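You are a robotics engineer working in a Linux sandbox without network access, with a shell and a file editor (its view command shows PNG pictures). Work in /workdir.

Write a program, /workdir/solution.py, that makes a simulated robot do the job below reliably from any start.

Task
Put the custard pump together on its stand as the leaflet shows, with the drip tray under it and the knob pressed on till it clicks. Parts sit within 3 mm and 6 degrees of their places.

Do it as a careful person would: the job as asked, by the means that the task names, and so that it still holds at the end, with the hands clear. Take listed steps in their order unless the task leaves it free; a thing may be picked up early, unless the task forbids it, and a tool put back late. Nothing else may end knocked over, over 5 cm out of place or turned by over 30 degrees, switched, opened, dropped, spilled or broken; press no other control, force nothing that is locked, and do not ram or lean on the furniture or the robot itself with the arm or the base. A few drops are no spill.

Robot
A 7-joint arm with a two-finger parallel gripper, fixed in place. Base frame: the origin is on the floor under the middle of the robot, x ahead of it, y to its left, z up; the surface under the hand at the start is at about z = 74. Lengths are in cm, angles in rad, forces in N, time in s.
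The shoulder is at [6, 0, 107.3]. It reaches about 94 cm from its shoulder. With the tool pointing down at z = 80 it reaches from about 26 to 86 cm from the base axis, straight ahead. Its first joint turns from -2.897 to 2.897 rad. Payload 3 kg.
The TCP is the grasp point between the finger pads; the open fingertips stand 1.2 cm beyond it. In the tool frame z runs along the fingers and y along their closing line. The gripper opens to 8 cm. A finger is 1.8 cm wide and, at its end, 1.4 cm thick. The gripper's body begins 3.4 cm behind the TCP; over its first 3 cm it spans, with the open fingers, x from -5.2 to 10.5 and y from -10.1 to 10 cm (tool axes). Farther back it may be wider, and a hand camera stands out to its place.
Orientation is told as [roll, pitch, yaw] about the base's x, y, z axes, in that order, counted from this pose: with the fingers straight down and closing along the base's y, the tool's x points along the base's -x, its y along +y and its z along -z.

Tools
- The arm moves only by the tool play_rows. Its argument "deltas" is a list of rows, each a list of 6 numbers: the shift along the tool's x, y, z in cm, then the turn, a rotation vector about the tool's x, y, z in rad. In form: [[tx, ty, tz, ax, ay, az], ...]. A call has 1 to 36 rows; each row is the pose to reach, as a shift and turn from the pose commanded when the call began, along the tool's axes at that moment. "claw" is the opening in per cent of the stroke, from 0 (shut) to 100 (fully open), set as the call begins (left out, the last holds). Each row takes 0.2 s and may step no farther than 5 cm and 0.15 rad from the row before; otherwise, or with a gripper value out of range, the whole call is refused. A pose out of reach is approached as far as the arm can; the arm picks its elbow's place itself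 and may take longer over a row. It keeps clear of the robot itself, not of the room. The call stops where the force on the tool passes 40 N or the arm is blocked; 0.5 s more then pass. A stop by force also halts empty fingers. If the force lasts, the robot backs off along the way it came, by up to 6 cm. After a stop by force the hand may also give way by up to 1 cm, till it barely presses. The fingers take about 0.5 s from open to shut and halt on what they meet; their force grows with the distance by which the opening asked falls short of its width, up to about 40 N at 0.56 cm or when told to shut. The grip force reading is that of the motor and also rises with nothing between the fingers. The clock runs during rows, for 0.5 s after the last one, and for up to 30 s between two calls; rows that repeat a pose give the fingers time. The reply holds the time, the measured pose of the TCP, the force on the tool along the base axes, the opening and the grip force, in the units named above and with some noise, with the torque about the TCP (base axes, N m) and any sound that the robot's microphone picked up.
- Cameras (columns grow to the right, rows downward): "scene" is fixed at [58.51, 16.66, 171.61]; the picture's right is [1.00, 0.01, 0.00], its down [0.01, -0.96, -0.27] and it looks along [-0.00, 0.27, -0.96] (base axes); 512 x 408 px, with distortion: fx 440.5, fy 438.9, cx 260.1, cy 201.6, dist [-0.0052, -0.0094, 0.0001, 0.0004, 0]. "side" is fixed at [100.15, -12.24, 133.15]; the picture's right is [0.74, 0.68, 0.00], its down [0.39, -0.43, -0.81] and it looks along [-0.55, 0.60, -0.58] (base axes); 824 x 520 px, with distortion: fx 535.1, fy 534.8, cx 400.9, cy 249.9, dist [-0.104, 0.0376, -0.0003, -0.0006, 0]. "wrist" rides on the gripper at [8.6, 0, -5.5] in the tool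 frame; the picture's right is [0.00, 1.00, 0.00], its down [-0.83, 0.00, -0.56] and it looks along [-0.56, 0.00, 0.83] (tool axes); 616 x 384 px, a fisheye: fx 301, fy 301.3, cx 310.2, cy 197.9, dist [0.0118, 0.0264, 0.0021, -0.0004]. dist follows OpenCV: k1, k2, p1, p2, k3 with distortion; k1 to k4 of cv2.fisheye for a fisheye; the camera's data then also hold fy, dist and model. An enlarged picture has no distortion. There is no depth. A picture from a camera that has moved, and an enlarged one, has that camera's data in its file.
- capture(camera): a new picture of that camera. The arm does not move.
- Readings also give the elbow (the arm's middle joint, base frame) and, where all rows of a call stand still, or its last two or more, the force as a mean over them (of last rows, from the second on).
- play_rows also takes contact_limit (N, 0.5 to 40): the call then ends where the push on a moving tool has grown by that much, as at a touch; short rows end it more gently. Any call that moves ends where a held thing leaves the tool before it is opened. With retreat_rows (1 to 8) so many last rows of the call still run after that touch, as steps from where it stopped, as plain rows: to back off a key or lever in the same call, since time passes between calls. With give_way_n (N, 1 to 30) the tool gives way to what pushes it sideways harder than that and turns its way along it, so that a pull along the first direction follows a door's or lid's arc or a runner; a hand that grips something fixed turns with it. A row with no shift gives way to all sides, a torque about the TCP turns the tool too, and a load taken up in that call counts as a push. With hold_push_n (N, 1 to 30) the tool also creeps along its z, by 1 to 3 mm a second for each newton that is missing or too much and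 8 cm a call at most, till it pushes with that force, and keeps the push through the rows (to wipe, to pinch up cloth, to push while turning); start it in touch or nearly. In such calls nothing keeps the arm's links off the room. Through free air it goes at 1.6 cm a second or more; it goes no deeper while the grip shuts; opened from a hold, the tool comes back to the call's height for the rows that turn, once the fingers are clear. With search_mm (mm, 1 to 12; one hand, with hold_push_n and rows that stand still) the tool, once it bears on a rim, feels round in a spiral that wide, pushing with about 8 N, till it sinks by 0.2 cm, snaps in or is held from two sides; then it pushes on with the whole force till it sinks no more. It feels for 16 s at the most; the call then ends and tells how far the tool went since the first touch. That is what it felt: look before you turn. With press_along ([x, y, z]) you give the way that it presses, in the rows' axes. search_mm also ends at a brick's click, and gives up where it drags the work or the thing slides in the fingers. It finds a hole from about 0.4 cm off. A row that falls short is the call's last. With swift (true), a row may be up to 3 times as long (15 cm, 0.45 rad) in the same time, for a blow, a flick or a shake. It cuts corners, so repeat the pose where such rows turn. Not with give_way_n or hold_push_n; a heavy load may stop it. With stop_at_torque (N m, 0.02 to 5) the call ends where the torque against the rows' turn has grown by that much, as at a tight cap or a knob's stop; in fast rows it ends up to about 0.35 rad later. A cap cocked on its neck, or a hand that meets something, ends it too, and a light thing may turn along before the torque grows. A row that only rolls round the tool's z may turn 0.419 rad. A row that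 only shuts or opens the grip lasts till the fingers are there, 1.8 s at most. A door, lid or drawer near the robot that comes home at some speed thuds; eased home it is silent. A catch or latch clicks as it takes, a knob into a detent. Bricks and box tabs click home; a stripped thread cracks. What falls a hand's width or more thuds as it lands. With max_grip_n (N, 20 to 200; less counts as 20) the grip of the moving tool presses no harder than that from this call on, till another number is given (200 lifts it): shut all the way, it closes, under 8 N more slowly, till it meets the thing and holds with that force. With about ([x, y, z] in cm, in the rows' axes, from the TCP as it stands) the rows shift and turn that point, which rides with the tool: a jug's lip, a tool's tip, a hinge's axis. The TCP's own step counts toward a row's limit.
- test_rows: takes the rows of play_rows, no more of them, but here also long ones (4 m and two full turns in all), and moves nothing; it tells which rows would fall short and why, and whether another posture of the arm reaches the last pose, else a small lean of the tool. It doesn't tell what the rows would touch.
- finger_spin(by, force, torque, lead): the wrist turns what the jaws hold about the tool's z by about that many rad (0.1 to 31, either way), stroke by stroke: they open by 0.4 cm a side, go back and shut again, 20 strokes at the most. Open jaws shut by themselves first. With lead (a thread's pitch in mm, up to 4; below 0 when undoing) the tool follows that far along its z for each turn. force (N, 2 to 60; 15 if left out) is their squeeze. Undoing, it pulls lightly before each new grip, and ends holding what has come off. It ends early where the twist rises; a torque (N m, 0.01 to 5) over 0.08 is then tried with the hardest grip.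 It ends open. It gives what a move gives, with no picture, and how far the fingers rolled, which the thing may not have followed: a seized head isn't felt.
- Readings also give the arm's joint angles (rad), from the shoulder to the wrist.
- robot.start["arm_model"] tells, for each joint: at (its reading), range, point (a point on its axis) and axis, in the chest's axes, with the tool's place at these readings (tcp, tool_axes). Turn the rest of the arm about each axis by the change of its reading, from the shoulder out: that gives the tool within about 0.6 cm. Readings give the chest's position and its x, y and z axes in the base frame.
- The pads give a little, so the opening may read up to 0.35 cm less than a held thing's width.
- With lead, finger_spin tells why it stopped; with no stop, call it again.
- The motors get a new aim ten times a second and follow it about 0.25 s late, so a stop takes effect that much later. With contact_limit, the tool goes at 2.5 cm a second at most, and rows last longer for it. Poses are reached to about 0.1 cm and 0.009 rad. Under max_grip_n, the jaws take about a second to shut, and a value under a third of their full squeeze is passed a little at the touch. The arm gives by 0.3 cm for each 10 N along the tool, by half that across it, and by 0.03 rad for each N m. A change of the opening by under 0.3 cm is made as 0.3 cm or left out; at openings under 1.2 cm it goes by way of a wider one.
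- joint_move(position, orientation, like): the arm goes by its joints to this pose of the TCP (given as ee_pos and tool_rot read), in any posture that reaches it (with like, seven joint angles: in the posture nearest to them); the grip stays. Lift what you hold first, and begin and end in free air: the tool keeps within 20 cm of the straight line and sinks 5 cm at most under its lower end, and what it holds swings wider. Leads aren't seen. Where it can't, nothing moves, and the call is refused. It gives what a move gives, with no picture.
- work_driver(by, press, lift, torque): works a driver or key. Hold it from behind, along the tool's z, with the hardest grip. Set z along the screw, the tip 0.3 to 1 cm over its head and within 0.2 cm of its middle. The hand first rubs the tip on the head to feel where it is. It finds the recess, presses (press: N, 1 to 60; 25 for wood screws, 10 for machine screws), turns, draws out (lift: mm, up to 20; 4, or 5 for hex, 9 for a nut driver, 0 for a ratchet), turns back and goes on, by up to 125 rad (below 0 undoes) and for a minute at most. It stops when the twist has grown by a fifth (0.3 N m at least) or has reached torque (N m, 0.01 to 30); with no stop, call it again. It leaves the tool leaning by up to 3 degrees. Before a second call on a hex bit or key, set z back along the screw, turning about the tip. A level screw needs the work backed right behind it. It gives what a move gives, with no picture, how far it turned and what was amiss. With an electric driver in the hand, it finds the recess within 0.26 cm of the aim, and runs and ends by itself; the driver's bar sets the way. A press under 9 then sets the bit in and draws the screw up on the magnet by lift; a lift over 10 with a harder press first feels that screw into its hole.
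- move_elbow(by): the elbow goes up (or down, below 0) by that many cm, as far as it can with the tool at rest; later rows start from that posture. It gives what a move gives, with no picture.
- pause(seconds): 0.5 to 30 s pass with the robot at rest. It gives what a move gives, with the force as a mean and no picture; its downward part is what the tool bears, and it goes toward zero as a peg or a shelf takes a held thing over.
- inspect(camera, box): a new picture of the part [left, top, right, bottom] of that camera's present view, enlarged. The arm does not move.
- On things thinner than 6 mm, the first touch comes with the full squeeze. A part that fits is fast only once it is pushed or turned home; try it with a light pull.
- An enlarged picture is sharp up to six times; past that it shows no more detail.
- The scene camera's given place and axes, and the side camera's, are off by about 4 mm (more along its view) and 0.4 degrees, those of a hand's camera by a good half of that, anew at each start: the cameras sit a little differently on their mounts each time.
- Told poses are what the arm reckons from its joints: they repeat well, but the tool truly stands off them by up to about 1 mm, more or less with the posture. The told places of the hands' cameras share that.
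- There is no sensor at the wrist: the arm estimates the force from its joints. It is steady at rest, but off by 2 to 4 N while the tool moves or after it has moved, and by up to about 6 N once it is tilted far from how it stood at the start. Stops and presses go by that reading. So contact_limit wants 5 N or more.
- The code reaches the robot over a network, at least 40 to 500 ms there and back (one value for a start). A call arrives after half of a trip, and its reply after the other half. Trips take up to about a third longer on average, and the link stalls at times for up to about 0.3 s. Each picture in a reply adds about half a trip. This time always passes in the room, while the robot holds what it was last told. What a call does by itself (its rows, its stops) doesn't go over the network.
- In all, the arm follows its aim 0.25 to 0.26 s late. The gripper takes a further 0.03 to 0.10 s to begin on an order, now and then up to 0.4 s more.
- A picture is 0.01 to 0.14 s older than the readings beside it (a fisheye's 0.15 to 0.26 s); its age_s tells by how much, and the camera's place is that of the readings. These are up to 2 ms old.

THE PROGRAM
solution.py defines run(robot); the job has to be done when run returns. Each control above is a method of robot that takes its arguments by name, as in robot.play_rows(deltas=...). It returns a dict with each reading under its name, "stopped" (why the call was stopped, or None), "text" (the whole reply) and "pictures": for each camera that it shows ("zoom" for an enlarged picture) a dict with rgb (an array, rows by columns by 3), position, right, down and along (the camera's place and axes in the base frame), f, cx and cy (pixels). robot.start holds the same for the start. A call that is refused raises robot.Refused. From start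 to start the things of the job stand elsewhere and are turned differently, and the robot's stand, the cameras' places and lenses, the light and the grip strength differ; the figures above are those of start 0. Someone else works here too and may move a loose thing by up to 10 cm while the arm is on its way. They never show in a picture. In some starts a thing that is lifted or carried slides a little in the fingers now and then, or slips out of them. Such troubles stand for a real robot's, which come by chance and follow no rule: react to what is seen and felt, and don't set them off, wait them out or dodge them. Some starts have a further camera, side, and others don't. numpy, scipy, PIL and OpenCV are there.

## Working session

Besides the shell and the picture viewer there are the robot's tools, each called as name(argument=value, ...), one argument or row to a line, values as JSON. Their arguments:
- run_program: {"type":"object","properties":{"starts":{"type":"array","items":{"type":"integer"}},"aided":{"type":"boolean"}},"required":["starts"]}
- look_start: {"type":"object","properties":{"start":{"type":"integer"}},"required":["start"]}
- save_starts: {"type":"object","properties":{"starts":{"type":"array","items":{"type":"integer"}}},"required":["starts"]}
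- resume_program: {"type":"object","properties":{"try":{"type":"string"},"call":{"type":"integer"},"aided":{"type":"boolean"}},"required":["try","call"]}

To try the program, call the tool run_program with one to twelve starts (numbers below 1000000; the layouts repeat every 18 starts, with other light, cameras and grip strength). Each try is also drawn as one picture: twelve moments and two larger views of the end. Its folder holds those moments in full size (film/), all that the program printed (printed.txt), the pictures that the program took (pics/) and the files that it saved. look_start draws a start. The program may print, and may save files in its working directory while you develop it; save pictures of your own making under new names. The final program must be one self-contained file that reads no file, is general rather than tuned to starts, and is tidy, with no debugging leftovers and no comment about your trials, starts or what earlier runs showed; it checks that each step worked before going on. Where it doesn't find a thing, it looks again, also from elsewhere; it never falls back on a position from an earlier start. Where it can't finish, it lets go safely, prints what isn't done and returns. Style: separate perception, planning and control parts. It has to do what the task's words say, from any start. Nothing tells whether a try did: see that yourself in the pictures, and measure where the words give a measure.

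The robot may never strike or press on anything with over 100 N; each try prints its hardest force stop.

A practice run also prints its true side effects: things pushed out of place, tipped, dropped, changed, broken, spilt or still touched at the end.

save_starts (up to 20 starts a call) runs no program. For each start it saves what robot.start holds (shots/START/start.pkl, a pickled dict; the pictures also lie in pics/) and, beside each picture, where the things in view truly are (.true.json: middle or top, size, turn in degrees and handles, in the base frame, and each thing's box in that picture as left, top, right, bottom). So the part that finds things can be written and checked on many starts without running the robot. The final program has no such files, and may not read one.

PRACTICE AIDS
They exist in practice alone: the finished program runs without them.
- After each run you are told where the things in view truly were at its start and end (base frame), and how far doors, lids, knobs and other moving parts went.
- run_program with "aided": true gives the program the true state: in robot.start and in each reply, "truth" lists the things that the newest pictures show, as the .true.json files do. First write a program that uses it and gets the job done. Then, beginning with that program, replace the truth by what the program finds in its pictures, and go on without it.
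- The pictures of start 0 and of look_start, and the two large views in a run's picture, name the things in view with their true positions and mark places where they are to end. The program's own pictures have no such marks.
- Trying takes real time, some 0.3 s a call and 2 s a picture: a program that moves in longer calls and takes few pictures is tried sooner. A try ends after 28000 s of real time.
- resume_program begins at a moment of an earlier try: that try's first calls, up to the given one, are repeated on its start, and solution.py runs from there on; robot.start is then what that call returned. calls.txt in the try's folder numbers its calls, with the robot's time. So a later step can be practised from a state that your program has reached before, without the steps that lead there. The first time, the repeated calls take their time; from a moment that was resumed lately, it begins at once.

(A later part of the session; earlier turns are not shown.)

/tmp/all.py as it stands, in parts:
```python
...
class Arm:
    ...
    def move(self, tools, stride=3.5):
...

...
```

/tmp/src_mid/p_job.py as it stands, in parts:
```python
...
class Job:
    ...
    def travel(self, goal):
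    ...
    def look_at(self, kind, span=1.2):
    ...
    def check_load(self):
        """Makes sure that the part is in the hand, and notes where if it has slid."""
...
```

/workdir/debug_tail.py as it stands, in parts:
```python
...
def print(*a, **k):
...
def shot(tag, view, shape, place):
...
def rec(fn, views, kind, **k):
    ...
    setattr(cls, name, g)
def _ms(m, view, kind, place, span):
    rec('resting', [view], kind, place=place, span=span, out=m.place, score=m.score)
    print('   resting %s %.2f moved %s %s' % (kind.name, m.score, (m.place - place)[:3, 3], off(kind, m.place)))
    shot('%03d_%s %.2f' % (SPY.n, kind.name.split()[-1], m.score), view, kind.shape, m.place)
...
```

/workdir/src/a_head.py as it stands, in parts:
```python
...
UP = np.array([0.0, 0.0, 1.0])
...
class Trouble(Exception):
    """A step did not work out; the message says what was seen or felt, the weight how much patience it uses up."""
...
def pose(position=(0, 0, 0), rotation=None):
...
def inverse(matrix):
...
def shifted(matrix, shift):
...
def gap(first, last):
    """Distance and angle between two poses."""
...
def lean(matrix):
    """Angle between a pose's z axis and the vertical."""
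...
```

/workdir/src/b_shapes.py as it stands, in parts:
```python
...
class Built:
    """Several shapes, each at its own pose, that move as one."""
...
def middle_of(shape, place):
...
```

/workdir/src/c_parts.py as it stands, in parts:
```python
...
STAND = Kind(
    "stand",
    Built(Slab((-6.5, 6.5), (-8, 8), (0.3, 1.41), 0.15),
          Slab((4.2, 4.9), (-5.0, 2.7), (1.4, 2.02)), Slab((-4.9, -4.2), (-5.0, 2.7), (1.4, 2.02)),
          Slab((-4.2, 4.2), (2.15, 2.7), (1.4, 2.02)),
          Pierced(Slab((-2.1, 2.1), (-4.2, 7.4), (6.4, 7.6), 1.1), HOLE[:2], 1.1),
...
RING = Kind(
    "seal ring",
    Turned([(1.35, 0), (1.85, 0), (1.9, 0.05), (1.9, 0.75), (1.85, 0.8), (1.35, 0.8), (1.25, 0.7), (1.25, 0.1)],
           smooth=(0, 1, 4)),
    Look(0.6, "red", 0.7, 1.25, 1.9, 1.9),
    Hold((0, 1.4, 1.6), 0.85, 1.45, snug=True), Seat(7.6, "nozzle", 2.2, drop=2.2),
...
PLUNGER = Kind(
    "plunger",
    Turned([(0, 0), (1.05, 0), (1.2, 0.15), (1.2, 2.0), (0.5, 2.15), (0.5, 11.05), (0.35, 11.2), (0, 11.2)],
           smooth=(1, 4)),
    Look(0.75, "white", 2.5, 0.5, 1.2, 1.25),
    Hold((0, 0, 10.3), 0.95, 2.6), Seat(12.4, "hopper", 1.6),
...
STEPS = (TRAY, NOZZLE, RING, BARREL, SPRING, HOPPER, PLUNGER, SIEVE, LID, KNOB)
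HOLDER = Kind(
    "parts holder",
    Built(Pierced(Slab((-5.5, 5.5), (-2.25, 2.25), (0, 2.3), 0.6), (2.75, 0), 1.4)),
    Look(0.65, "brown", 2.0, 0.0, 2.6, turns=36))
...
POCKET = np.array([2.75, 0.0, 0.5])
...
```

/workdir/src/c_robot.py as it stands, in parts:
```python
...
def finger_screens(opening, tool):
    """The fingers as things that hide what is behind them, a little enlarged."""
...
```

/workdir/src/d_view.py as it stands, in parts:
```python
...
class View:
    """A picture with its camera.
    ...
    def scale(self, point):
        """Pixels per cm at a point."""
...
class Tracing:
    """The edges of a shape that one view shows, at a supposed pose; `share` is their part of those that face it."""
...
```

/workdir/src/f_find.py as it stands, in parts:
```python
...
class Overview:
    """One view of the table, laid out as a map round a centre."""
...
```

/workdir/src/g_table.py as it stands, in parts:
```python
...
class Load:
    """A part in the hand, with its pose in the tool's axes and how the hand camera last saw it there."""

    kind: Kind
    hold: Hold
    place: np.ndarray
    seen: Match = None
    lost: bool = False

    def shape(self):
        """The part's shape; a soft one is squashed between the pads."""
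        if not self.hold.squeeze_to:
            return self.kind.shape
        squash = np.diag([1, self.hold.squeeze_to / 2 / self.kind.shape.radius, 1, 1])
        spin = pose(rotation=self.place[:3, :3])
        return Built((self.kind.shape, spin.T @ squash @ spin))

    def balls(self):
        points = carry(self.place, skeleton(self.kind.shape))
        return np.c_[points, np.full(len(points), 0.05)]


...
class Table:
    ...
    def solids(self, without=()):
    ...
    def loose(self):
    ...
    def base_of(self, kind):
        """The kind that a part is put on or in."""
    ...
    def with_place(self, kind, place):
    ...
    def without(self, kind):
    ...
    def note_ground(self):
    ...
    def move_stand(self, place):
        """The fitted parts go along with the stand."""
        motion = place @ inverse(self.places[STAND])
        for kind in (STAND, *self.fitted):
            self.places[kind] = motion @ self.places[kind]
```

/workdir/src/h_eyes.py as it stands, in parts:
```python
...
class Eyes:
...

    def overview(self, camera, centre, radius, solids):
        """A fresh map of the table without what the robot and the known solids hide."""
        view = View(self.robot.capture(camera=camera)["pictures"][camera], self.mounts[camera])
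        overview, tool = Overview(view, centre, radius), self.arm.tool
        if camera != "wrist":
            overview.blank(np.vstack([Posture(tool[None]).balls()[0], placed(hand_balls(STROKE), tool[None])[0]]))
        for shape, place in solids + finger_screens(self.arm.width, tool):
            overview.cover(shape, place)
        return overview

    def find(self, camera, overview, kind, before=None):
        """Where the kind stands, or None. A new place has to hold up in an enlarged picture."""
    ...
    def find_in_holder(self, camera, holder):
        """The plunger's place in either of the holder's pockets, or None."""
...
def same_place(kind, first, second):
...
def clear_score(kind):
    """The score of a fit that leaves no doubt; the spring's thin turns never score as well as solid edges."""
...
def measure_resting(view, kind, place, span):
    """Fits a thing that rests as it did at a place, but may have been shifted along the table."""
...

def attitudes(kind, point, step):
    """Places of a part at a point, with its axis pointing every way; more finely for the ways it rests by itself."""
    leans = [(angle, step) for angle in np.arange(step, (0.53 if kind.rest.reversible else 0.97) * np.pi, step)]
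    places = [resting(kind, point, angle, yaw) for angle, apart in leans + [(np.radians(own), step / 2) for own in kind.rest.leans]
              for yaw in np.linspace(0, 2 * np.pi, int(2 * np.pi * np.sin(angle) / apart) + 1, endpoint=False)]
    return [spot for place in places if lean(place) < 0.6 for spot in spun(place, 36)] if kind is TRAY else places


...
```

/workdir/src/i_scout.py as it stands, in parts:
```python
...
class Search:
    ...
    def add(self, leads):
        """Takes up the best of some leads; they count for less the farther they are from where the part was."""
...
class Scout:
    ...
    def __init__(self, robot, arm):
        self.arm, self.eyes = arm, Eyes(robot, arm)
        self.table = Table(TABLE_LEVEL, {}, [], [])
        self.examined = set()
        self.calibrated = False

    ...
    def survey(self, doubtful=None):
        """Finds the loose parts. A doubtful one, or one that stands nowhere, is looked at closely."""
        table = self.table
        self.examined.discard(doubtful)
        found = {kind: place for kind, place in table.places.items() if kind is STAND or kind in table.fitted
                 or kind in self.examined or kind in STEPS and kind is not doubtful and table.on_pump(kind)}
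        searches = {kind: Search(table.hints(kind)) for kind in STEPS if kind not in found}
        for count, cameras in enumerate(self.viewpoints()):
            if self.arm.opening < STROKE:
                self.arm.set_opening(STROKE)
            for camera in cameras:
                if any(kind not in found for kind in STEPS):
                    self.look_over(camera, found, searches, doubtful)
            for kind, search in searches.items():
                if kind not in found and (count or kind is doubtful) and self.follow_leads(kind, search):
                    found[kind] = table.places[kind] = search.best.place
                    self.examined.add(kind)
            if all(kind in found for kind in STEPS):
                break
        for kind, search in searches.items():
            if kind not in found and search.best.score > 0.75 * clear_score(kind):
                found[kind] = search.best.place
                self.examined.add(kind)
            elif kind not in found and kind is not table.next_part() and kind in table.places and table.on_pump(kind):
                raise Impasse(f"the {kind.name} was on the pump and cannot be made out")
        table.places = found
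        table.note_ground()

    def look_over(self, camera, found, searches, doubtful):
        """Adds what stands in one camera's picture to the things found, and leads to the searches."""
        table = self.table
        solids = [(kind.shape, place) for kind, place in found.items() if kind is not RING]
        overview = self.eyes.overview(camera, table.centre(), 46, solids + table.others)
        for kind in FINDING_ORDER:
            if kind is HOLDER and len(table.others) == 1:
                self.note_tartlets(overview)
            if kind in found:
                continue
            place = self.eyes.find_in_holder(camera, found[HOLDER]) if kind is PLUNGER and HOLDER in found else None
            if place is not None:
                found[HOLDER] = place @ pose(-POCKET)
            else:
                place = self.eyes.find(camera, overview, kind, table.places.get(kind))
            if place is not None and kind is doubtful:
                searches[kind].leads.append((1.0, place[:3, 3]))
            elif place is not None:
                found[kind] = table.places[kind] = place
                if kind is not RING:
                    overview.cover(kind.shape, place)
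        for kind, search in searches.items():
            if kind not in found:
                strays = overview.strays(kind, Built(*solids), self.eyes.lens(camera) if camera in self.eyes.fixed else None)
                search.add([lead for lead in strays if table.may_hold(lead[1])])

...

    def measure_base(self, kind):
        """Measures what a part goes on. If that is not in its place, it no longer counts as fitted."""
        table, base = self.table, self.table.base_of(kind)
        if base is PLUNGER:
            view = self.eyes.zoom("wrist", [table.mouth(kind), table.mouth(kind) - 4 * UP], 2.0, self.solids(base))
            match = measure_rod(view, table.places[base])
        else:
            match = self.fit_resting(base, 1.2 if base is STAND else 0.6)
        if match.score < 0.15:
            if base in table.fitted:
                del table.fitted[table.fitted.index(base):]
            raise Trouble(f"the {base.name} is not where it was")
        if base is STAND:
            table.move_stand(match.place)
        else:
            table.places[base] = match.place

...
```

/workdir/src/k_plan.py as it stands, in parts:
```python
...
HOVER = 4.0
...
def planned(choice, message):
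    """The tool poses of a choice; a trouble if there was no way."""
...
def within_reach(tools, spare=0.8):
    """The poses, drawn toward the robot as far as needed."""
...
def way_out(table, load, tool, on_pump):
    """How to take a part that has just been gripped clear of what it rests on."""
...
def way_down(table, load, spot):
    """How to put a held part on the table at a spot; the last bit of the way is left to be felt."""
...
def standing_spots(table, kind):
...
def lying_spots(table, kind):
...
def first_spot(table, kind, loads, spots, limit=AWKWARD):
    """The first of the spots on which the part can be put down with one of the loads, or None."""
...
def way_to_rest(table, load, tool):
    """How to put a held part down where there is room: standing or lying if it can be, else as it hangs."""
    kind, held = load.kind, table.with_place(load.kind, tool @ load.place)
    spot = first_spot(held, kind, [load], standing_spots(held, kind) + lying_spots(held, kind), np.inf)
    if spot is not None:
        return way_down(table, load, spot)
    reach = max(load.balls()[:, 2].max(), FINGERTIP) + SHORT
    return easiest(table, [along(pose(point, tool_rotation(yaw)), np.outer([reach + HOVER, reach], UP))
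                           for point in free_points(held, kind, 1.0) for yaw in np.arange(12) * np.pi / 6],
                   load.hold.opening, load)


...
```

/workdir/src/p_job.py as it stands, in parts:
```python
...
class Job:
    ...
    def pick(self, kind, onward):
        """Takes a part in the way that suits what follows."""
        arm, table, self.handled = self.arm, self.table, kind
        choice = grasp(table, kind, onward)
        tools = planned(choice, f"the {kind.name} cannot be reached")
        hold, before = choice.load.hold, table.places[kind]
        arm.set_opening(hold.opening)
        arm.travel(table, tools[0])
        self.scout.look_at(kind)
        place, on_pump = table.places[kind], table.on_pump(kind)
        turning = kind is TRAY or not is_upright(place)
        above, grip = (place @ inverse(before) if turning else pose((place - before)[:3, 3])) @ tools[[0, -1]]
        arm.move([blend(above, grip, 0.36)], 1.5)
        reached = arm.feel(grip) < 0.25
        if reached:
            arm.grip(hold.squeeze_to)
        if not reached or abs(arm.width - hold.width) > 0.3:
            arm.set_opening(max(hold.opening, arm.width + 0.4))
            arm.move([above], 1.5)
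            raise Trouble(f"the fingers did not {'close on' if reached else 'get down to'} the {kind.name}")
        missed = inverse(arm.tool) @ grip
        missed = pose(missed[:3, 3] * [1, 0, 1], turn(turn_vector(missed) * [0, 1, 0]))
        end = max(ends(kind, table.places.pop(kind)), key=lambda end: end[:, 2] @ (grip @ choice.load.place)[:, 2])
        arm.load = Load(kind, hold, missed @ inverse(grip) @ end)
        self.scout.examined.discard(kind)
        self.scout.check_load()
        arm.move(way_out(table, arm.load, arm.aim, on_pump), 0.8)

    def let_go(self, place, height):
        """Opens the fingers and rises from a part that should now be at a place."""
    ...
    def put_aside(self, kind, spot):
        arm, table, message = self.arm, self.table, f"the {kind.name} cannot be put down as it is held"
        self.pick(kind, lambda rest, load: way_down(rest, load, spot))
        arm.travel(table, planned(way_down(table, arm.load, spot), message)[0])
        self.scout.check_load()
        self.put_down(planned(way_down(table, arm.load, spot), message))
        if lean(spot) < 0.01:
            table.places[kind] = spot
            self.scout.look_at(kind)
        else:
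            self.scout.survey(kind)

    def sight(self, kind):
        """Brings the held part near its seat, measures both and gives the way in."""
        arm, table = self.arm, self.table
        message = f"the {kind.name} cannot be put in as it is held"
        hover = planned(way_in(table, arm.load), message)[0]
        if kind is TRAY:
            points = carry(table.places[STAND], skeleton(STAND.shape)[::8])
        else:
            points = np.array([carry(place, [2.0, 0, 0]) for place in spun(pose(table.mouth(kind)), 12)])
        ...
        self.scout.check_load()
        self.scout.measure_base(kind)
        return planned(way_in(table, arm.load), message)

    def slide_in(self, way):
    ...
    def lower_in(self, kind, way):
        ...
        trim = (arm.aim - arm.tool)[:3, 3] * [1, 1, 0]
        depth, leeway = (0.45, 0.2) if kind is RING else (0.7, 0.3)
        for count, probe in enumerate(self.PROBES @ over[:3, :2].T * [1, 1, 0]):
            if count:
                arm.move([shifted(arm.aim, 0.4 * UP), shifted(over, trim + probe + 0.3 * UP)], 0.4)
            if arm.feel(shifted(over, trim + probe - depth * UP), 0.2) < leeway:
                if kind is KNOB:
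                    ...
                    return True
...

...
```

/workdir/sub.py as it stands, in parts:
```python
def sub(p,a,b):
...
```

```bash
cd /workdir && cat > /tmp/e1.py <<'EOF'
from sub import sub
sub('p_job.py', '''        depth, leeway = (0.45, 0.2) if kind is RING else (0.7, 0.3)
''', '''        depth = 0.45 if kind is RING else 0.7
''')
sub('p_job.py', "depth * UP), 0.2) < leeway:", "depth * UP), 0.2) < 0.3:")
sub('p_job.py', '''        self.scout.look_at(kind)
        place, on_pump = table.places[kind], table.on_pump(kind)
''', '''        self.scout.look_at(kind)
        self.scout.check_neighbours(kind)
        place, on_pump = table.places[kind], table.on_pump(kind)
''')
sub('p_job.py', '''        arm.load = Load(kind, hold, missed @ inverse(grip) @ end)
''', '''        arm.load = Load(kind, hold, missed @ inverse(grip) @ end, () if on_pump or lean(place) > 0.01 else (place,))
''')
sub('p_job.py', '''        arm.move(way_out(table, arm.load, arm.aim, on_pump), 0.8)
''', '''        arm.move(way_out(table, arm.load, arm.aim, on_pump), 0.8)
        self.scout.check_neighbours(kind)
''')
sub('p_job.py', '''        arm.travel(table, planned(way_down(table, arm.load, spot), message)[0])
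        self.scout.check_load()
''', '''        arm.travel(table, within_reach([shifted(planned(way_down(table, arm.load, spot), message)[0], HOVER * UP)])[0])
        self.scout.check_load()
        self.scout.check_neighbours(kind)
''')
sub('p_job.py', '''        self.scout.measure_base(kind)
        return planned''', '''        self.scout.measure_base(kind)
        self.scout.check_neighbours(table.base_of(kind))
        return planned''')
sub('g_table.py', '''    """A part in the hand, with its pose in the tool's axes and how the hand camera last saw it there."""

    kind: Kind
    hold: Hold
    place: np.ndarray
''', '''    """A part in the hand, with its pose in the tool's axes and how the hand camera last saw it there.

    `vacated` holds the spot that it was taken from, if it can be put back there.
    """

    kind: Kind
    hold: Hold
    place: np.ndarray
    vacated: tuple = ()
''')
sub('g_table.py', '''        """The fitted parts go along with the stand."""
        motion = place @ inverse(self.places[STAND])
        for kind in (STAND, *self.fitted):
''', '''        """The parts on the stand go along with it."""
        motion = place @ inverse(self.places[STAND])
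        for kind in (STAND, *self.fitted, *filter(self.on_pump, self.loose())):
''')
sub('k_plan.py', '''    """How to put a held part down where there is room: standing or lying if it can be, else as it hangs."""
    kind, held = load.kind, table.with_place(load.kind, tool @ load.place)
    spot = first_spot(held, kind, [load], standing_spots(held, kind) + lying_spots(held, kind), np.inf)
''', '''    """How to put a held part back, or down where there is room: standing or lying if it can be, else as it hangs."""
    kind, held = load.kind, table.with_place(load.kind, tool @ load.place)
    spot = first_spot(held, kind, [load], [*load.vacated, *standing_spots(held, kind), *lying_spots(held, kind)], np.inf)
''')
sub('h_eyes.py', '''    def overview(self, camera, centre, radius, solids):
        """A fresh map of the table without what the robot and the known solids hide."""
        view = View(self.robot.capture(camera=camera)["pictures"][camera], self.mounts[camera])
        overview, tool = Overview(view, centre, radius), self.arm.tool
''', '''    def whole(self, camera):
        return View(self.robot.capture(camera=camera)["pictures"][camera], self.mounts[camera])

    def overview(self, camera, centre, radius, solids):
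        """A fresh map of the table without what the robot and the known solids hide."""
        overview, tool = Overview(self.whole(camera), centre, radius), self.arm.tool
''')
sub('h_eyes.py', '''def attitudes(kind, point, step):''', '''def is_gone(view, kind, place):
    """Whether a view shows a thing's place well, and no such thing there."""
    if view.scale(middle_of(kind.shape, place)) < 10 or Tracing(view, kind.shape, place).share < (0.2 if kind is STAND else 0.5):
        return False
    return measure_resting(view, kind, place, 1.0).score < 0.35 * clear_score(kind)


def attitudes(kind, point, step):''')
sub('i_scout.py', '''        self.examined = set()
        self.calibrated''', '''        self.examined, self.missed = set(), {}
        self.calibrated''')
sub('i_scout.py', '''    def measure_base(self, kind):''', '''    def check_neighbours(self, measured):
        """Makes sure that nothing has been moved round a thing just measured. No place is doubted twice."""
        view = self.eyes.whole("wrist")
        for kind, place in self.table.without(measured).places.items():
            if kind in self.table.fitted or (kind in self.missed and same_place(kind, place, self.missed[kind])):
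                continue
            view.screens = Built(*self.solids(kind), *finger_screens(self.arm.width, self.arm.tool))
            if is_gone(view, kind, place):
                self.missed[kind] = place
                self.examined.discard(kind)
                raise Trouble(f"the {kind.name} is not where it was")

    def measure_base(self, kind):''')
sub('i_scout.py', '''        found = {kind: place for kind, place in table.places.items() if kind is STAND or kind in table.fitted
                 or kind in self.examined or kind in STEPS and kind is not doubtful and table.on_pump(kind)}
''', '''        found = {kind for kind in table.places if kind is STAND or kind in table.fitted
                 or kind in self.examined or kind in STEPS and kind is not doubtful and table.on_pump(kind)}
''')
sub('i_scout.py', '''            for camera in cameras:
                if any(kind not in found for kind in STEPS):
''', '''            if count == 0:
                self.follow_stand()
            for camera in cameras:
                if any(kind not in found for kind in STEPS):
''')
sub('i_scout.py', '''                    found[kind] = table.places[kind] = search.best.place
                    self.examined.add(kind)
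''', '''                    self.note_examined(kind, search, found)
''')
sub('i_scout.py', '''                found[kind] = search.best.place
                self.examined.add(kind)
''', '''                self.note_examined(kind, search, found)
''')
sub('i_scout.py', '''        table.places = found
        table.note_ground()
''', '''        table.places = {kind: place for kind, place in table.places.items() if kind in found}
        table.note_ground()

    def note_examined(self, kind, search, found):
        self.table.places[kind] = search.best.place
        self.examined.add(kind)
        found.add(kind)

    def follow_stand(self):
        """Notes where the stand is now, if it has been moved."""
        before = self.table.places[STAND]
        place = self.eyes.find("scene", self.eyes.overview("scene", before[:3, 3], 30, []), STAND, before)
        if place is not None and gap(place, before)[1] < np.pi / 2:
            self.table.move_stand(place)
''')
sub('i_scout.py', '''        solids = [(kind.shape, place) for kind, place in found.items() if kind is not RING]
''', '''        solids = [(kind.shape, place) for kind, place in table.places.items() if kind in found and kind is not RING]
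''')
sub('i_scout.py', '''            place = self.eyes.find_in_holder(camera, found[HOLDER]) if kind is PLUNGER and HOLDER in found else None
            if place is not None:
                found[HOLDER] = place @ pose(-POCKET)
''', '''            place = self.eyes.find_in_holder(camera, table.places[HOLDER]) if kind is PLUNGER and HOLDER in found else None
            if place is not None:
                table.places[HOLDER] = place @ pose(-POCKET)
''')
sub('i_scout.py', '''                found[kind] = table.places[kind] = place
                if kind is not RING:''', '''                table.places[kind] = place
                found.add(kind)
                if kind is not RING:''')
EOF
python3 -c "
import sys; sys.path.insert(0,'/workdir'); exec(open('/tmp/e1.py').read())"
python3 - <<'EOF'
s=open('/workdir/debug_tail.py').read()
s=s.replace('''def _ms(m, view, kind, place, span):
''','''NEIGH = [False]
_gone = is_gone
def is_gone(view, kind, place):
    NEIGH[0] = True
    try: return _gone(view, kind, place)
    finally: NEIGH[0] = False
def _ms(m, view, kind, place, span):
    if NEIGH[0]:
        rec('neigh', [view], kind, place=place, span=span, out=m.place, score=m.score)
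        print('     neigh #%d %s %.2f share %.2f scale %.0f moved %.2f cpu %.1f' % (SPY.n, kind.name.split()[-1], m.score, Tracing(view, kind.shape, place).share, view.scale(middle_of(kind.shape, place)), gap(m.place, place)[0], time.process_time() - T0))
        if m.score < 0.5 * clear_score(kind): shot('%03d_neigh_%s %.2f' % (SPY.n, kind.name.split()[-1], m.score), view, kind.shape, m.place)
        return
''')
open('/workdir/debug_tail.py','w').write(s)
EOF
./build.sh; cat sub.py; sed -n 45,103p src/a_head.py
```

```text
2615 solution.py
def sub(p,a,b):
    p='/workdir/src/'+p if '/' not in p else p
    s=open(p).read(); assert s.count(a)==1,(p,a,s.count(a)); open(p,'w').write(s.replace(a,b))
def turn_vector(rotation):
    return Rotation.from_matrix(rotation[:3, :3]).as_rotvec()


def upright(x, y, z, yaw=0.0):
    return pose((x, y, z), turn(UP * yaw))


def inverse(matrix):
    return pose(-matrix[:3, :3].T @ matrix[:3, 3], matrix[:3, :3].T)


def carry(matrix, points):
    return np.asarray(points, float) @ matrix[:3, :3].T + matrix[:3, 3]


def shifted(matrix, shift):
    return pose(matrix[:3, 3] + shift, matrix[:3, :3])


def blend(first, last, share):
    spin = turn_vector(first[:3, :3].T @ last[:3, :3])
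    return pose(first[:3, 3] + share * (last[:3, 3] - first[:3, 3]),
                first[:3, :3] @ turn(share * spin))


def gap(first, last):
    """Distance and angle between two poses."""
    return (np.linalg.norm(last[:3, 3] - first[:3, 3]),
            np.linalg.norm(turn_vector(first[:3, :3].T @ last[:3, :3])))


def unit(vectors):
    vectors = np.asarray(vectors, float)
    return vectors / np.maximum(np.linalg.norm(vectors, axis=-1, keepdims=True), 1e-9)


def dot(first, second):
    return np.sum(first * second, axis=-1, keepdims=True)


def wrap(angle):
    return (angle + np.pi) % (2 * np.pi) - np.pi


def heading(vector):
    return np.arctan2(vector[1], vector[0])


def lean(matrix):
    """Angle between a pose's z axis and the vertical."""
    return np.arccos(np.clip(matrix[2, 2], -1, 1))


def turn_onto(source, target):
    """The smallest rotation that takes one direction to another."""
    axis = np.cross(source, target)
    return turn(unit(axis) * np.arctan2(np.linalg.norm(axis), np.dot(source, target)))
```

run_program(
  starts=[25,30,31,32,33,34,35,36],
)

```text
start 25: the program ran to its end; ended at 608 s after 346 calls; force stops 0; side effects: none; picture: runs/033_start25/film.png
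truly, at the start (base frame, cm): custard pump stand middle [56.3, 49.7, 77.8], turned 47.0 degrees; drip tray middle [60.3, 31.4, 74.9], turned -141.0 degrees; pump nozzle middle [77.9, 28.7, 76.4], turned -76.0 degrees; seal ring middle [66.4, 38.8, 74.4], turned -91.0 degrees; pump barrel middle [68.6, 22.1, 76.6], turned -9.0 degrees; plunger spring middle [44.1, 34.8, 75.3], turned 168.0 degrees; custard hopper middle [45.6, 61.2, 77.6], turned -51.0 degrees; pump plunger middle [78.1, 40.6, 80.1], turned -51.0 degrees; custard sieve middle [30.7, 67.4, 75.0], turned -154.0 degrees; hopper lid middle [35.4, 51.2, 75.3], turned 137.0 degrees; plunger knob middle [62.3, 58.9, 75.3], turned 139.0 degrees
truly, at the end (base frame, cm): custard pump stand middle [56.3, 49.7, 77.8], turned 47.0 degrees; drip tray middle [58.9, 47.2, 76.4], turned 47.0 degrees; seal ring middle [57.8, 48.2, 82.0], turned -56.0 degrees; pump barrel middle [57.8, 48.3, 85.0], turned 21.0 degrees; custard hopper middle [57.9, 48.4, 89.8], turned -65.0 degrees; pump plunger middle [57.9, 48.3, 92.0], turned -30.0 degrees; custard sieve middle [57.9, 48.4, 91.9], turned 177.0 degrees; hopper lid middle [57.9, 48.4, 94.1], turned 114.0 degrees; plunger knob middle [57.9, 48.3, 98.0], turned -41.0 degrees; custard pump leaflet middle [73.8, 71.9, 87.3], turned -33.0 degrees; pump parts holder middle [76.3, 42.7, 75.1], turned -51.0 degrees
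The pump is assembled and the knob has clicked.

start 30: the program ran to its end; ended at 470 s after 285 calls; force stops 0; side effects: none; picture: runs/033_start30/film.png
truly, at the start (base frame, cm): custard pump stand middle [51.5, 39.1, 77.8], turned -43.0 degrees; drip tray middle [61.1, 18.0, 74.9], turned 132.0 degrees; pump nozzle middle [39.7, 31.9, 76.4], turned 75.0 degrees; seal ring middle [39.9, 31.7, 74.4], turned -125.0 degrees; pump barrel middle [73.7, 24.7, 76.6], turned -90.0 degrees; plunger spring middle [45.4, 22.1, 75.3], turned -99.0 degrees; custard hopper middle [39.1, 47.3, 77.6], turned -52.0 degrees; pump plunger middle [69.8, 31.0, 80.1], turned -46.0 degrees; custard sieve middle [28.2, 55.3, 75.0], turned -44.0 degrees; hopper lid middle [23.8, 39.9, 75.3], turned -144.0 degrees; plunger knob middle [29.9, 31.8, 75.3], turned 59.0 degrees
truly, at the end (base frame, cm): custard pump stand middle [51.5, 39.1, 77.8], turned -43.0 degrees; drip tray middle [49.1, 36.5, 76.4], turned -43.0 degrees; pump nozzle middle [50.2, 37.6, 81.4], turned 74.0 degrees; seal ring middle [50.1, 37.6, 82.0], turned -130.0 degrees; pump barrel middle [50.1, 37.6, 85.0], turned -135.0 degrees; plunger spring middle [50.1, 37.7, 85.1], turned -78.0 degrees; custard hopper middle [50.1, 37.7, 89.8], turned -68.0 degrees; pump plunger middle [50.1, 37.6, 92.0], turned -32.0 degrees; custard sieve middle [50.1, 37.7, 91.9], turned -74.0 degrees; hopper lid middle [50.1, 37.7, 94.1], turned -159.0 degrees; plunger knob middle [50.1, 37.7, 98.0], turned 44.0 degrees; custard pump leaflet middle [66.5, 55.8, 87.3], turned -42.0 degrees; pump parts holder middle [67.9, 33.1, 75.1], turned -46.0 degrees
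The pump is assembled and the knob has clicked.

start 31: the program ran to its end; ended at 528 s after 294 calls; force stops 0; side effects: none; picture: runs/033_start31/film.png
truly, at the start (base frame, cm): custard pump stand middle [66.0, 32.5, 77.8], turned -40.0 degrees; drip tray middle [63.0, 10.4, 74.9], turned 15.0 degrees; pump nozzle middle [85.7, 27.7, 76.4], turned -125.0 degrees; seal ring middle [85.1, 8.8, 74.4], turned 25.0 degrees; pump barrel middle [76.1, 12.8, 76.6], turned 105.0 degrees; plunger spring middle [72.3, 1.5, 75.3], turned -107.0 degrees; custard hopper middle [55.6, 42.6, 77.6], turned -50.0 degrees; pump plunger middle [79.9, 22.0, 80.1], turned -46.0 degrees; custard sieve middle [49.0, 55.6, 75.0], turned -119.0 degrees; hopper lid middle [37.5, 32.9, 75.3], turned -56.0 degrees; plunger knob middle [51.0, 24.6, 75.3], turned 149.0 degrees
truly, at the end (base frame, cm): custard pump stand middle [66.0, 32.5, 77.8], turned -40.0 degrees; drip tray middle [63.6, 29.9, 76.4], turned -40.0 degrees; seal ring middle [64.7, 31.0, 82.0], turned 134.0 degrees; pump barrel middle [64.7, 30.9, 85.0], turned 106.0 degrees; custard hopper middle [64.7, 31.0, 89.8], turned -64.0 degrees; pump plunger middle [64.7, 30.9, 92.0], turned -29.0 degrees; custard sieve middle [64.7, 31.0, 91.9], turned -132.0 degrees; hopper lid middle [64.7, 31.0, 94.1], turned -87.0 degrees; plunger knob middle [64.7, 31.0, 98.0], turned 149.0 degrees; pump parts holder middle [78.0, 24.0, 75.1], turned -46.0 degrees; custard pump leaflet middle [84.3, 50.5, 87.3], turned -39.0 degrees
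The pump is assembled and the knob has clicked.

start 32: the program ran to its end; ended at 720 s after 366 calls; force stops 0; side effects: none; picture: runs/033_start32/film.png
truly, at the start (base frame, cm): custard pump stand middle [59.2, 48.0, 77.8], turned -42.0 degrees; drip tray middle [48.1, 34.5, 74.9], turned 66.0 degrees; pump nozzle middle [63.5, 32.3, 76.4], turned -13.0 degrees; seal ring middle [66.1, 11.5, 74.4], turned 79.0 degrees; pump barrel middle [71.1, 27.0, 76.6], turned -96.0 degrees; plunger spring middle [59.5, 28.8, 75.3], turned 50.0 degrees; custard hopper middle [40.8, 61.7, 77.6], turned -151.0 degrees; pump plunger middle [73.4, 37.2, 80.1], turned -34.0 degrees; custard sieve middle [26.8, 53.6, 75.0], turned 51.0 degrees; hopper lid middle [35.7, 43.4, 75.3], turned -59.0 degrees; plunger knob middle [61.3, 21.3, 75.3], turned 82.0 degrees; tartlet middle [73.8, 5.2, 75.5], turned 135.0 degrees; pump parts holder middle [71.1, 38.8, 75.1], turned -34.0 degrees; tartlet middle [79.8, 11.2, 75.5], turned -175.0 degrees
truly, at the end (base frame, cm): custard pump stand middle [59.2, 48.0, 77.8], turned -42.0 degrees; drip tray middle [57.0, 45.4, 76.4], turned -42.0 degrees; seal ring middle [57.9, 46.6, 82.0], turned 110.0 degrees; pump barrel middle [57.9, 46.6, 85.0], turned -79.0 degrees; custard hopper middle [57.8, 46.5, 89.8], turned -167.0 degrees; pump plunger middle [57.9, 46.6, 92.0], turned -13.0 degrees; custard sieve middle [57.9, 46.6, 91.9], turned 22.0 degrees; hopper lid middle [57.9, 46.6, 94.1], turned -73.0 degrees; plunger knob middle [57.9, 46.6, 98.0], turned 117.0 degrees; custard pump leaflet middle [78.3, 61.2, 87.3], turned -50.0 degrees; pump parts holder middle [71.2, 38.5, 75.1], turned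 -34.0 degrees
truly, parts that move: pink tart box inner wall turns from 90 (shut) to 0 (open) degrees: -0 at the start, -0 to -0 on the way, -0 at the end
The pump is assembled and the knob has clicked.

start 33: the program ran to its end; ended at 582 s after 326 calls; force stops 0; side effects: none; picture: runs/033_start33/film.png
truly, at the start (base frame, cm): custard pump stand middle [68.3, -19.4, 77.8], turned -90.0 degrees; drip tray middle [52.0, -35.5, 74.9], turned -35.0 degrees; pump nozzle middle [79.7, -31.7, 76.4], turned -48.0 degrees; seal ring middle [62.8, -36.4, 74.4], turned 99.0 degrees; pump barrel middle [58.5, -49.0, 76.6], turned -22.0 degrees; plunger spring middle [56.3, -18.3, 75.3], turned 110.0 degrees; custard hopper middle [70.6, -2.3, 77.6], turned 102.0 degrees; pump plunger middle [69.9, -42.0, 80.1], turned -97.0 degrees; custard sieve middle [52.1, 6.5, 75.0], turned -166.0 degrees; hopper lid middle [47.2, -9.1, 75.3], turned 97.0 degrees; plunger knob middle [48.3, -23.2, 75.3], turned 76.0 degrees; tartlet middle [50.9, -58.5, 75.5], turned 90.0 degrees; tartlet middle [59.3, -58.5, 75.5], turned 140.0 degrees; narrow tray middle [63.5, -58.5, 74.4], turned -90.0 degrees; tartlet middle [67.7, -58.5, 75.5], turned -170.0 degrees
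truly, at the end (base frame, cm): custard pump stand middle [68.3, -19.4, 77.8], turned -90.0 degrees; drip tray middle [64.8, -19.4, 76.4], turned -89.0 degrees; pump nozzle middle [66.3, -19.4, 81.4], turned -30.0 degrees; seal ring middle [66.3, -19.4, 82.0], turned 145.0 degrees; pump barrel middle [66.4, -19.4, 85.0], turned -58.0 degrees; plunger spring middle [66.4, -19.4, 85.1], turned 113.0 degrees; custard hopper middle [66.3, -19.4, 89.8], turned 86.0 degrees; pump plunger middle [66.3, -19.4, 92.0], turned -76.0 degrees; custard sieve middle [66.4, -19.4, 91.9], turned 160.0 degrees; hopper lid middle [66.4, -19.4, 94.1], turned 97.0 degrees; plunger knob middle [66.3, -19.4, 97.9], turned 90.0 degrees; custard pump leaflet middle [93.0, -25.0, 87.3], turned -91.0 degrees; pump parts holder middle [70.2, -39.2, 75.1], turned -97.0 degrees
The pump is assembled and the knob has clicked.

start 34: the program ran to its end; ended at 695 s after 320 calls; force stops 0; side effects: none; picture: runs/033_start34/film.png
truly, at the start (base frame, cm): custard pump stand middle [55.8, 52.2, 77.8], turned -44.0 degrees; drip tray middle [49.3, 30.7, 74.9], turned 162.0 degrees; pump nozzle middle [64.8, 24.5, 76.4], turned 177.0 degrees; seal ring middle [55.5, 19.4, 74.4], turned 119.0 degrees; pump barrel middle [62.9, 17.7, 76.6], turned 133.0 degrees; plunger spring middle [67.2, 32.6, 75.3], turned 1.0 degrees; custard hopper middle [39.1, 62.1, 77.6], turned -75.0 degrees; pump plunger middle [70.6, 40.0, 80.1], turned -65.0 degrees; custard sieve middle [23.6, 57.2, 75.0], turned 132.0 degrees; hopper lid middle [30.5, 44.0, 75.3], turned -119.0 degrees; plunger knob middle [83.5, 39.3, 75.3], turned -98.0 degrees; pump parts holder middle [69.4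, 42.5, 75.1], turned -65.0 degrees
truly, at the end (base frame, cm): custard pump stand middle [55.8, 52.2, 77.8], turned -44.0 degrees; drip tray middle [53.4, 49.7, 76.4], turned -44.0 degrees; pump nozzle middle [54.4, 50.8, 81.4], turned -168.0 degrees; seal ring middle [54.4, 50.8, 82.0], turned 148.0 degrees; pump barrel middle [54.4, 50.8, 85.0], turned 164.0 degrees; plunger spring middle [54.4, 50.7, 85.1], turned 14.0 degrees; custard hopper middle [54.4, 50.8, 89.8], turned -91.0 degrees; pump plunger middle [54.5, 50.8, 92.0], turned -45.0 degrees; custard sieve middle [54.5, 50.8, 91.9], turned 103.0 degrees; hopper lid middle [54.5, 50.8, 94.1], turned -134.0 degrees; plunger knob middle [54.5, 50.8, 97.9], turned 173.0 degrees; custard pump leaflet middle [70.0, 69.4, 87.3], turned -40.0 degrees; pump parts holder middle [69.4, 42.5, 75.1], turned -65.0 degrees
truly, parts that move: pink tart box inner wall turns from 90 (shut) to 0 (open) degrees: -0 at the start, -0 to -0 on the way, -0 at the end
The pump is assembled and the knob has clicked.

start 35: the program ran to its end; ended at 643 s after 318 calls; force stops 0; side effects: none; picture: runs/033_start35/film.png
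truly, at the start (base frame, cm): custard pump stand middle [65.8, 36.7, 77.8], turned -47.0 degrees; drip tray middle [72.6, 10.1, 74.9], turned 125.0 degrees; pump nozzle middle [84.3, 12.0, 76.4], turned 71.0 degrees; seal ring middle [61.9, 15.5, 74.4], turned -22.0 degrees; pump barrel middle [82.9, 35.8, 76.6], turned 144.0 degrees; plunger spring middle [74.0, 22.9, 75.3], turned 171.0 degrees; custard hopper middle [53.5, 56.9, 77.6], turned -140.0 degrees; pump plunger middle [81.9, 25.1, 80.1], turned -41.0 degrees; custard sieve middle [42.6, 42.6, 75.0], turned -122.0 degrees; hopper lid middle [51.8, 27.4, 75.3], turned -34.0 degrees; plunger knob middle [79.2, 17.6, 75.3], turned 136.0 degrees
truly, at the end (base frame, cm): custard pump stand middle [65.8, 36.7, 77.8], turned -47.0 degrees; drip tray middle [63.2, 34.2, 76.4], turned -47.0 degrees; seal ring middle [64.3, 35.3, 82.0], turned 42.0 degrees; pump barrel middle [64.3, 35.3, 85.0], turned 167.0 degrees; custard hopper middle [64.3, 35.2, 89.8], turned -160.0 degrees; pump plunger middle [64.3, 35.2, 92.0], turned -31.0 degrees; custard sieve middle [64.3, 35.3, 91.9], turned -124.0 degrees; hopper lid middle [64.4, 35.3, 94.1], turned -36.0 degrees; plunger knob middle [64.3, 35.2, 98.0], turned 152.0 degrees; pump parts holder middle [79.8, 27.0, 75.1], turned -41.0 degrees; custard pump leaflet middle [83.8, 57.6, 87.3], turned -40.0 degrees
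truly, parts that move: pink tart box inner wall turns from 90 (shut) to 0 (open) degrees: -0 at the start, -0 to -0 on the way, -0 at the end
The pump is assembled and the knob has clicked.

start 36: the program ran to its end; ended at 1263 s after 554 calls; force stops 0; side effects: none; picture: runs/033_start36/film.png
truly, at the start (base frame, cm): custard pump stand middle [51.3, 35.2, 77.8], turned -54.0 degrees; drip tray middle [66.1, 18.0, 74.9], turned 47.0 degrees; pump nozzle middle [60.6, 48.2, 76.4], turned 175.0 degrees; seal ring middle [60.5, 12.2, 74.4], turned 54.0 degrees; pump barrel middle [76.7, 24.2, 76.6], turned 83.0 degrees; plunger spring middle [40.9, 28.0, 75.3], turned 61.0 degrees; custard hopper middle [49.0, 58.6, 77.6], turned -26.0 degrees; pump plunger middle [74.7, 34.2, 80.1], turned -45.0 degrees; custard sieve middle [29.8, 57.0, 75.0], turned -117.0 degrees; hopper lid middle [38.0, 44.7, 75.3], turned -53.0 degrees; plunger knob middle [68.8, 26.8, 75.3], turned -26.0 degrees
truly, at the end (base frame, cm): custard pump stand middle [51.3, 35.2, 77.8], turned -54.0 degrees; drip tray middle [48.5, 33.1, 76.4], turned -54.0 degrees; seal ring middle [49.8, 34.0, 82.0], turned 85.0 degrees; pump barrel middle [49.8, 34.1, 85.0], turned 68.0 degrees; custard hopper middle [49.7, 34.1, 89.8], turned 39.0 degrees; pump plunger middle [49.8, 34.1, 92.0], turned -34.0 degrees; custard sieve middle [49.8, 34.2, 91.9], turned -132.0 degrees; hopper lid middle [49.8, 34.2, 94.1], turned -99.0 degrees; plunger knob middle [49.8, 34.2, 98.0], turned 34.0 degrees; pump parts holder middle [72.4, 36.3, 75.1], turned -46.0 degrees
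The pump is assembled and the knob has clicked.
```

```bash
cd /workdir; N=14 W=130 ./S 033; cat runs/033_*/log.txt | grep -a "neigh #" | awk '{k=$3; n[k]++; s[k]=s[k]" "$4; c+=$NF} END{for(k in n) print k, n[k], s[k]; print "cpu", c}' | python3 -c "
import sys, numpy as np
for l in sys.stdin:
    p=l.split()
    if p[0]=='cpu': print(l); continue
    v=np.sort(np.array(p[2:],float)); print(p[0],p[1],v[:8],np.median(v))"
```

```text
== 033_start25 real time 751 cpu 161
PUT_ASIDE knob (after #44)
Looking again: the fingers did not get down to the seal ring.
  #283 play_[18]  t498 [35.41, 51.26, 98.25] w0.00/32 heard: thud | stopped in row 7: the held thing left the tool
Looking again: the lid has slipped out of the fingers.
== 033_start30 real time 658 cpu 135
PUT_ASIDE drip tray (after #38)
== 033_start31 real time 660 cpu 127
Looking again: the fingers did not close on the sieve.
== 033_start32 real time 878 cpu 214
Looking again: the nozzle has slipped out of the fingers.
PUT_ASIDE nozzle (after #95)
  #280 play_[21]  t555 [32.92, 54.2, 106.36] w0.00/21 heard: thud | stopped in row 11: the held thing left the tool
Looking again: the sieve has slipped out of the fingers.
== 033_start33 real time 733 cpu 153
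Looking again: the fingers did not get down to the seal ring.
Looking again: the barrel has slipped out of the fingers.
== 033_start34 real time 832 cpu 187
Looking again: the knob is not where it was.
Looking again: the fingers did not get down to the seal ring.
== 033_start35 real time 775 cpu 148
PUT_ASIDE drip tray (after #42)
  #236 play_[18]  t473 [42.62, 42.48, 99.44] w0.00/25 heard: thud | stopped in row 7: the held thing left the tool
Looking again: the sieve has slipped out of the fingers.
== 033_start36 real time 1410 cpu 387
PUT_ASIDE drip tray (after #39)
Looking again: the hopper has slipped out of the fingers.
PUT_ASIDE hopper (after #239)
Looking again: the plunger met something on its way in.
sieve 33 [0.38 0.39 0.41 0.43 0.43 0.43 0.44 0.44] 0.46
barrel 40 [0.14 0.22 0.25 0.26 0.27 0.3  0.3  0.3 ] 0.35
stand 154 [0.18 0.24 0.24 0.25 0.26 0.27 0.28 0.29] 0.35
hopper 45 [0.26 0.31 0.35 0.36 0.36 0.37 0.37 0.37] 0.44
lid 40 [0.45 0.48 0.48 0.51 0.52 0.52 0.53 0.53] 0.545
ring 31 [0.41 0.43 0.44 0.44 0.45 0.45 0.45 0.46] 0.48
plunger 57 [0.27 0.27 0.28 0.28 0.28 0.28 0.3  0.3 ] 0.36
knob 65 [0.09 0.2  0.21 0.22 0.23 0.23 0.24 0.25] 0.34
holder 128 [0.28 0.28 0.28 0.3  0.31 0.31 0.31 0.31] 0.46
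spring 48 [0.14 0.17 0.17 0.18 0.18 0.19 0.19 0.2 ] 0.23
nozzle 11 [0.12 0.13 0.17 0.19 0.21 0.22 0.26 0.27] 0.22
tray 1 [0.42] 0.42
cpu 442.2
```

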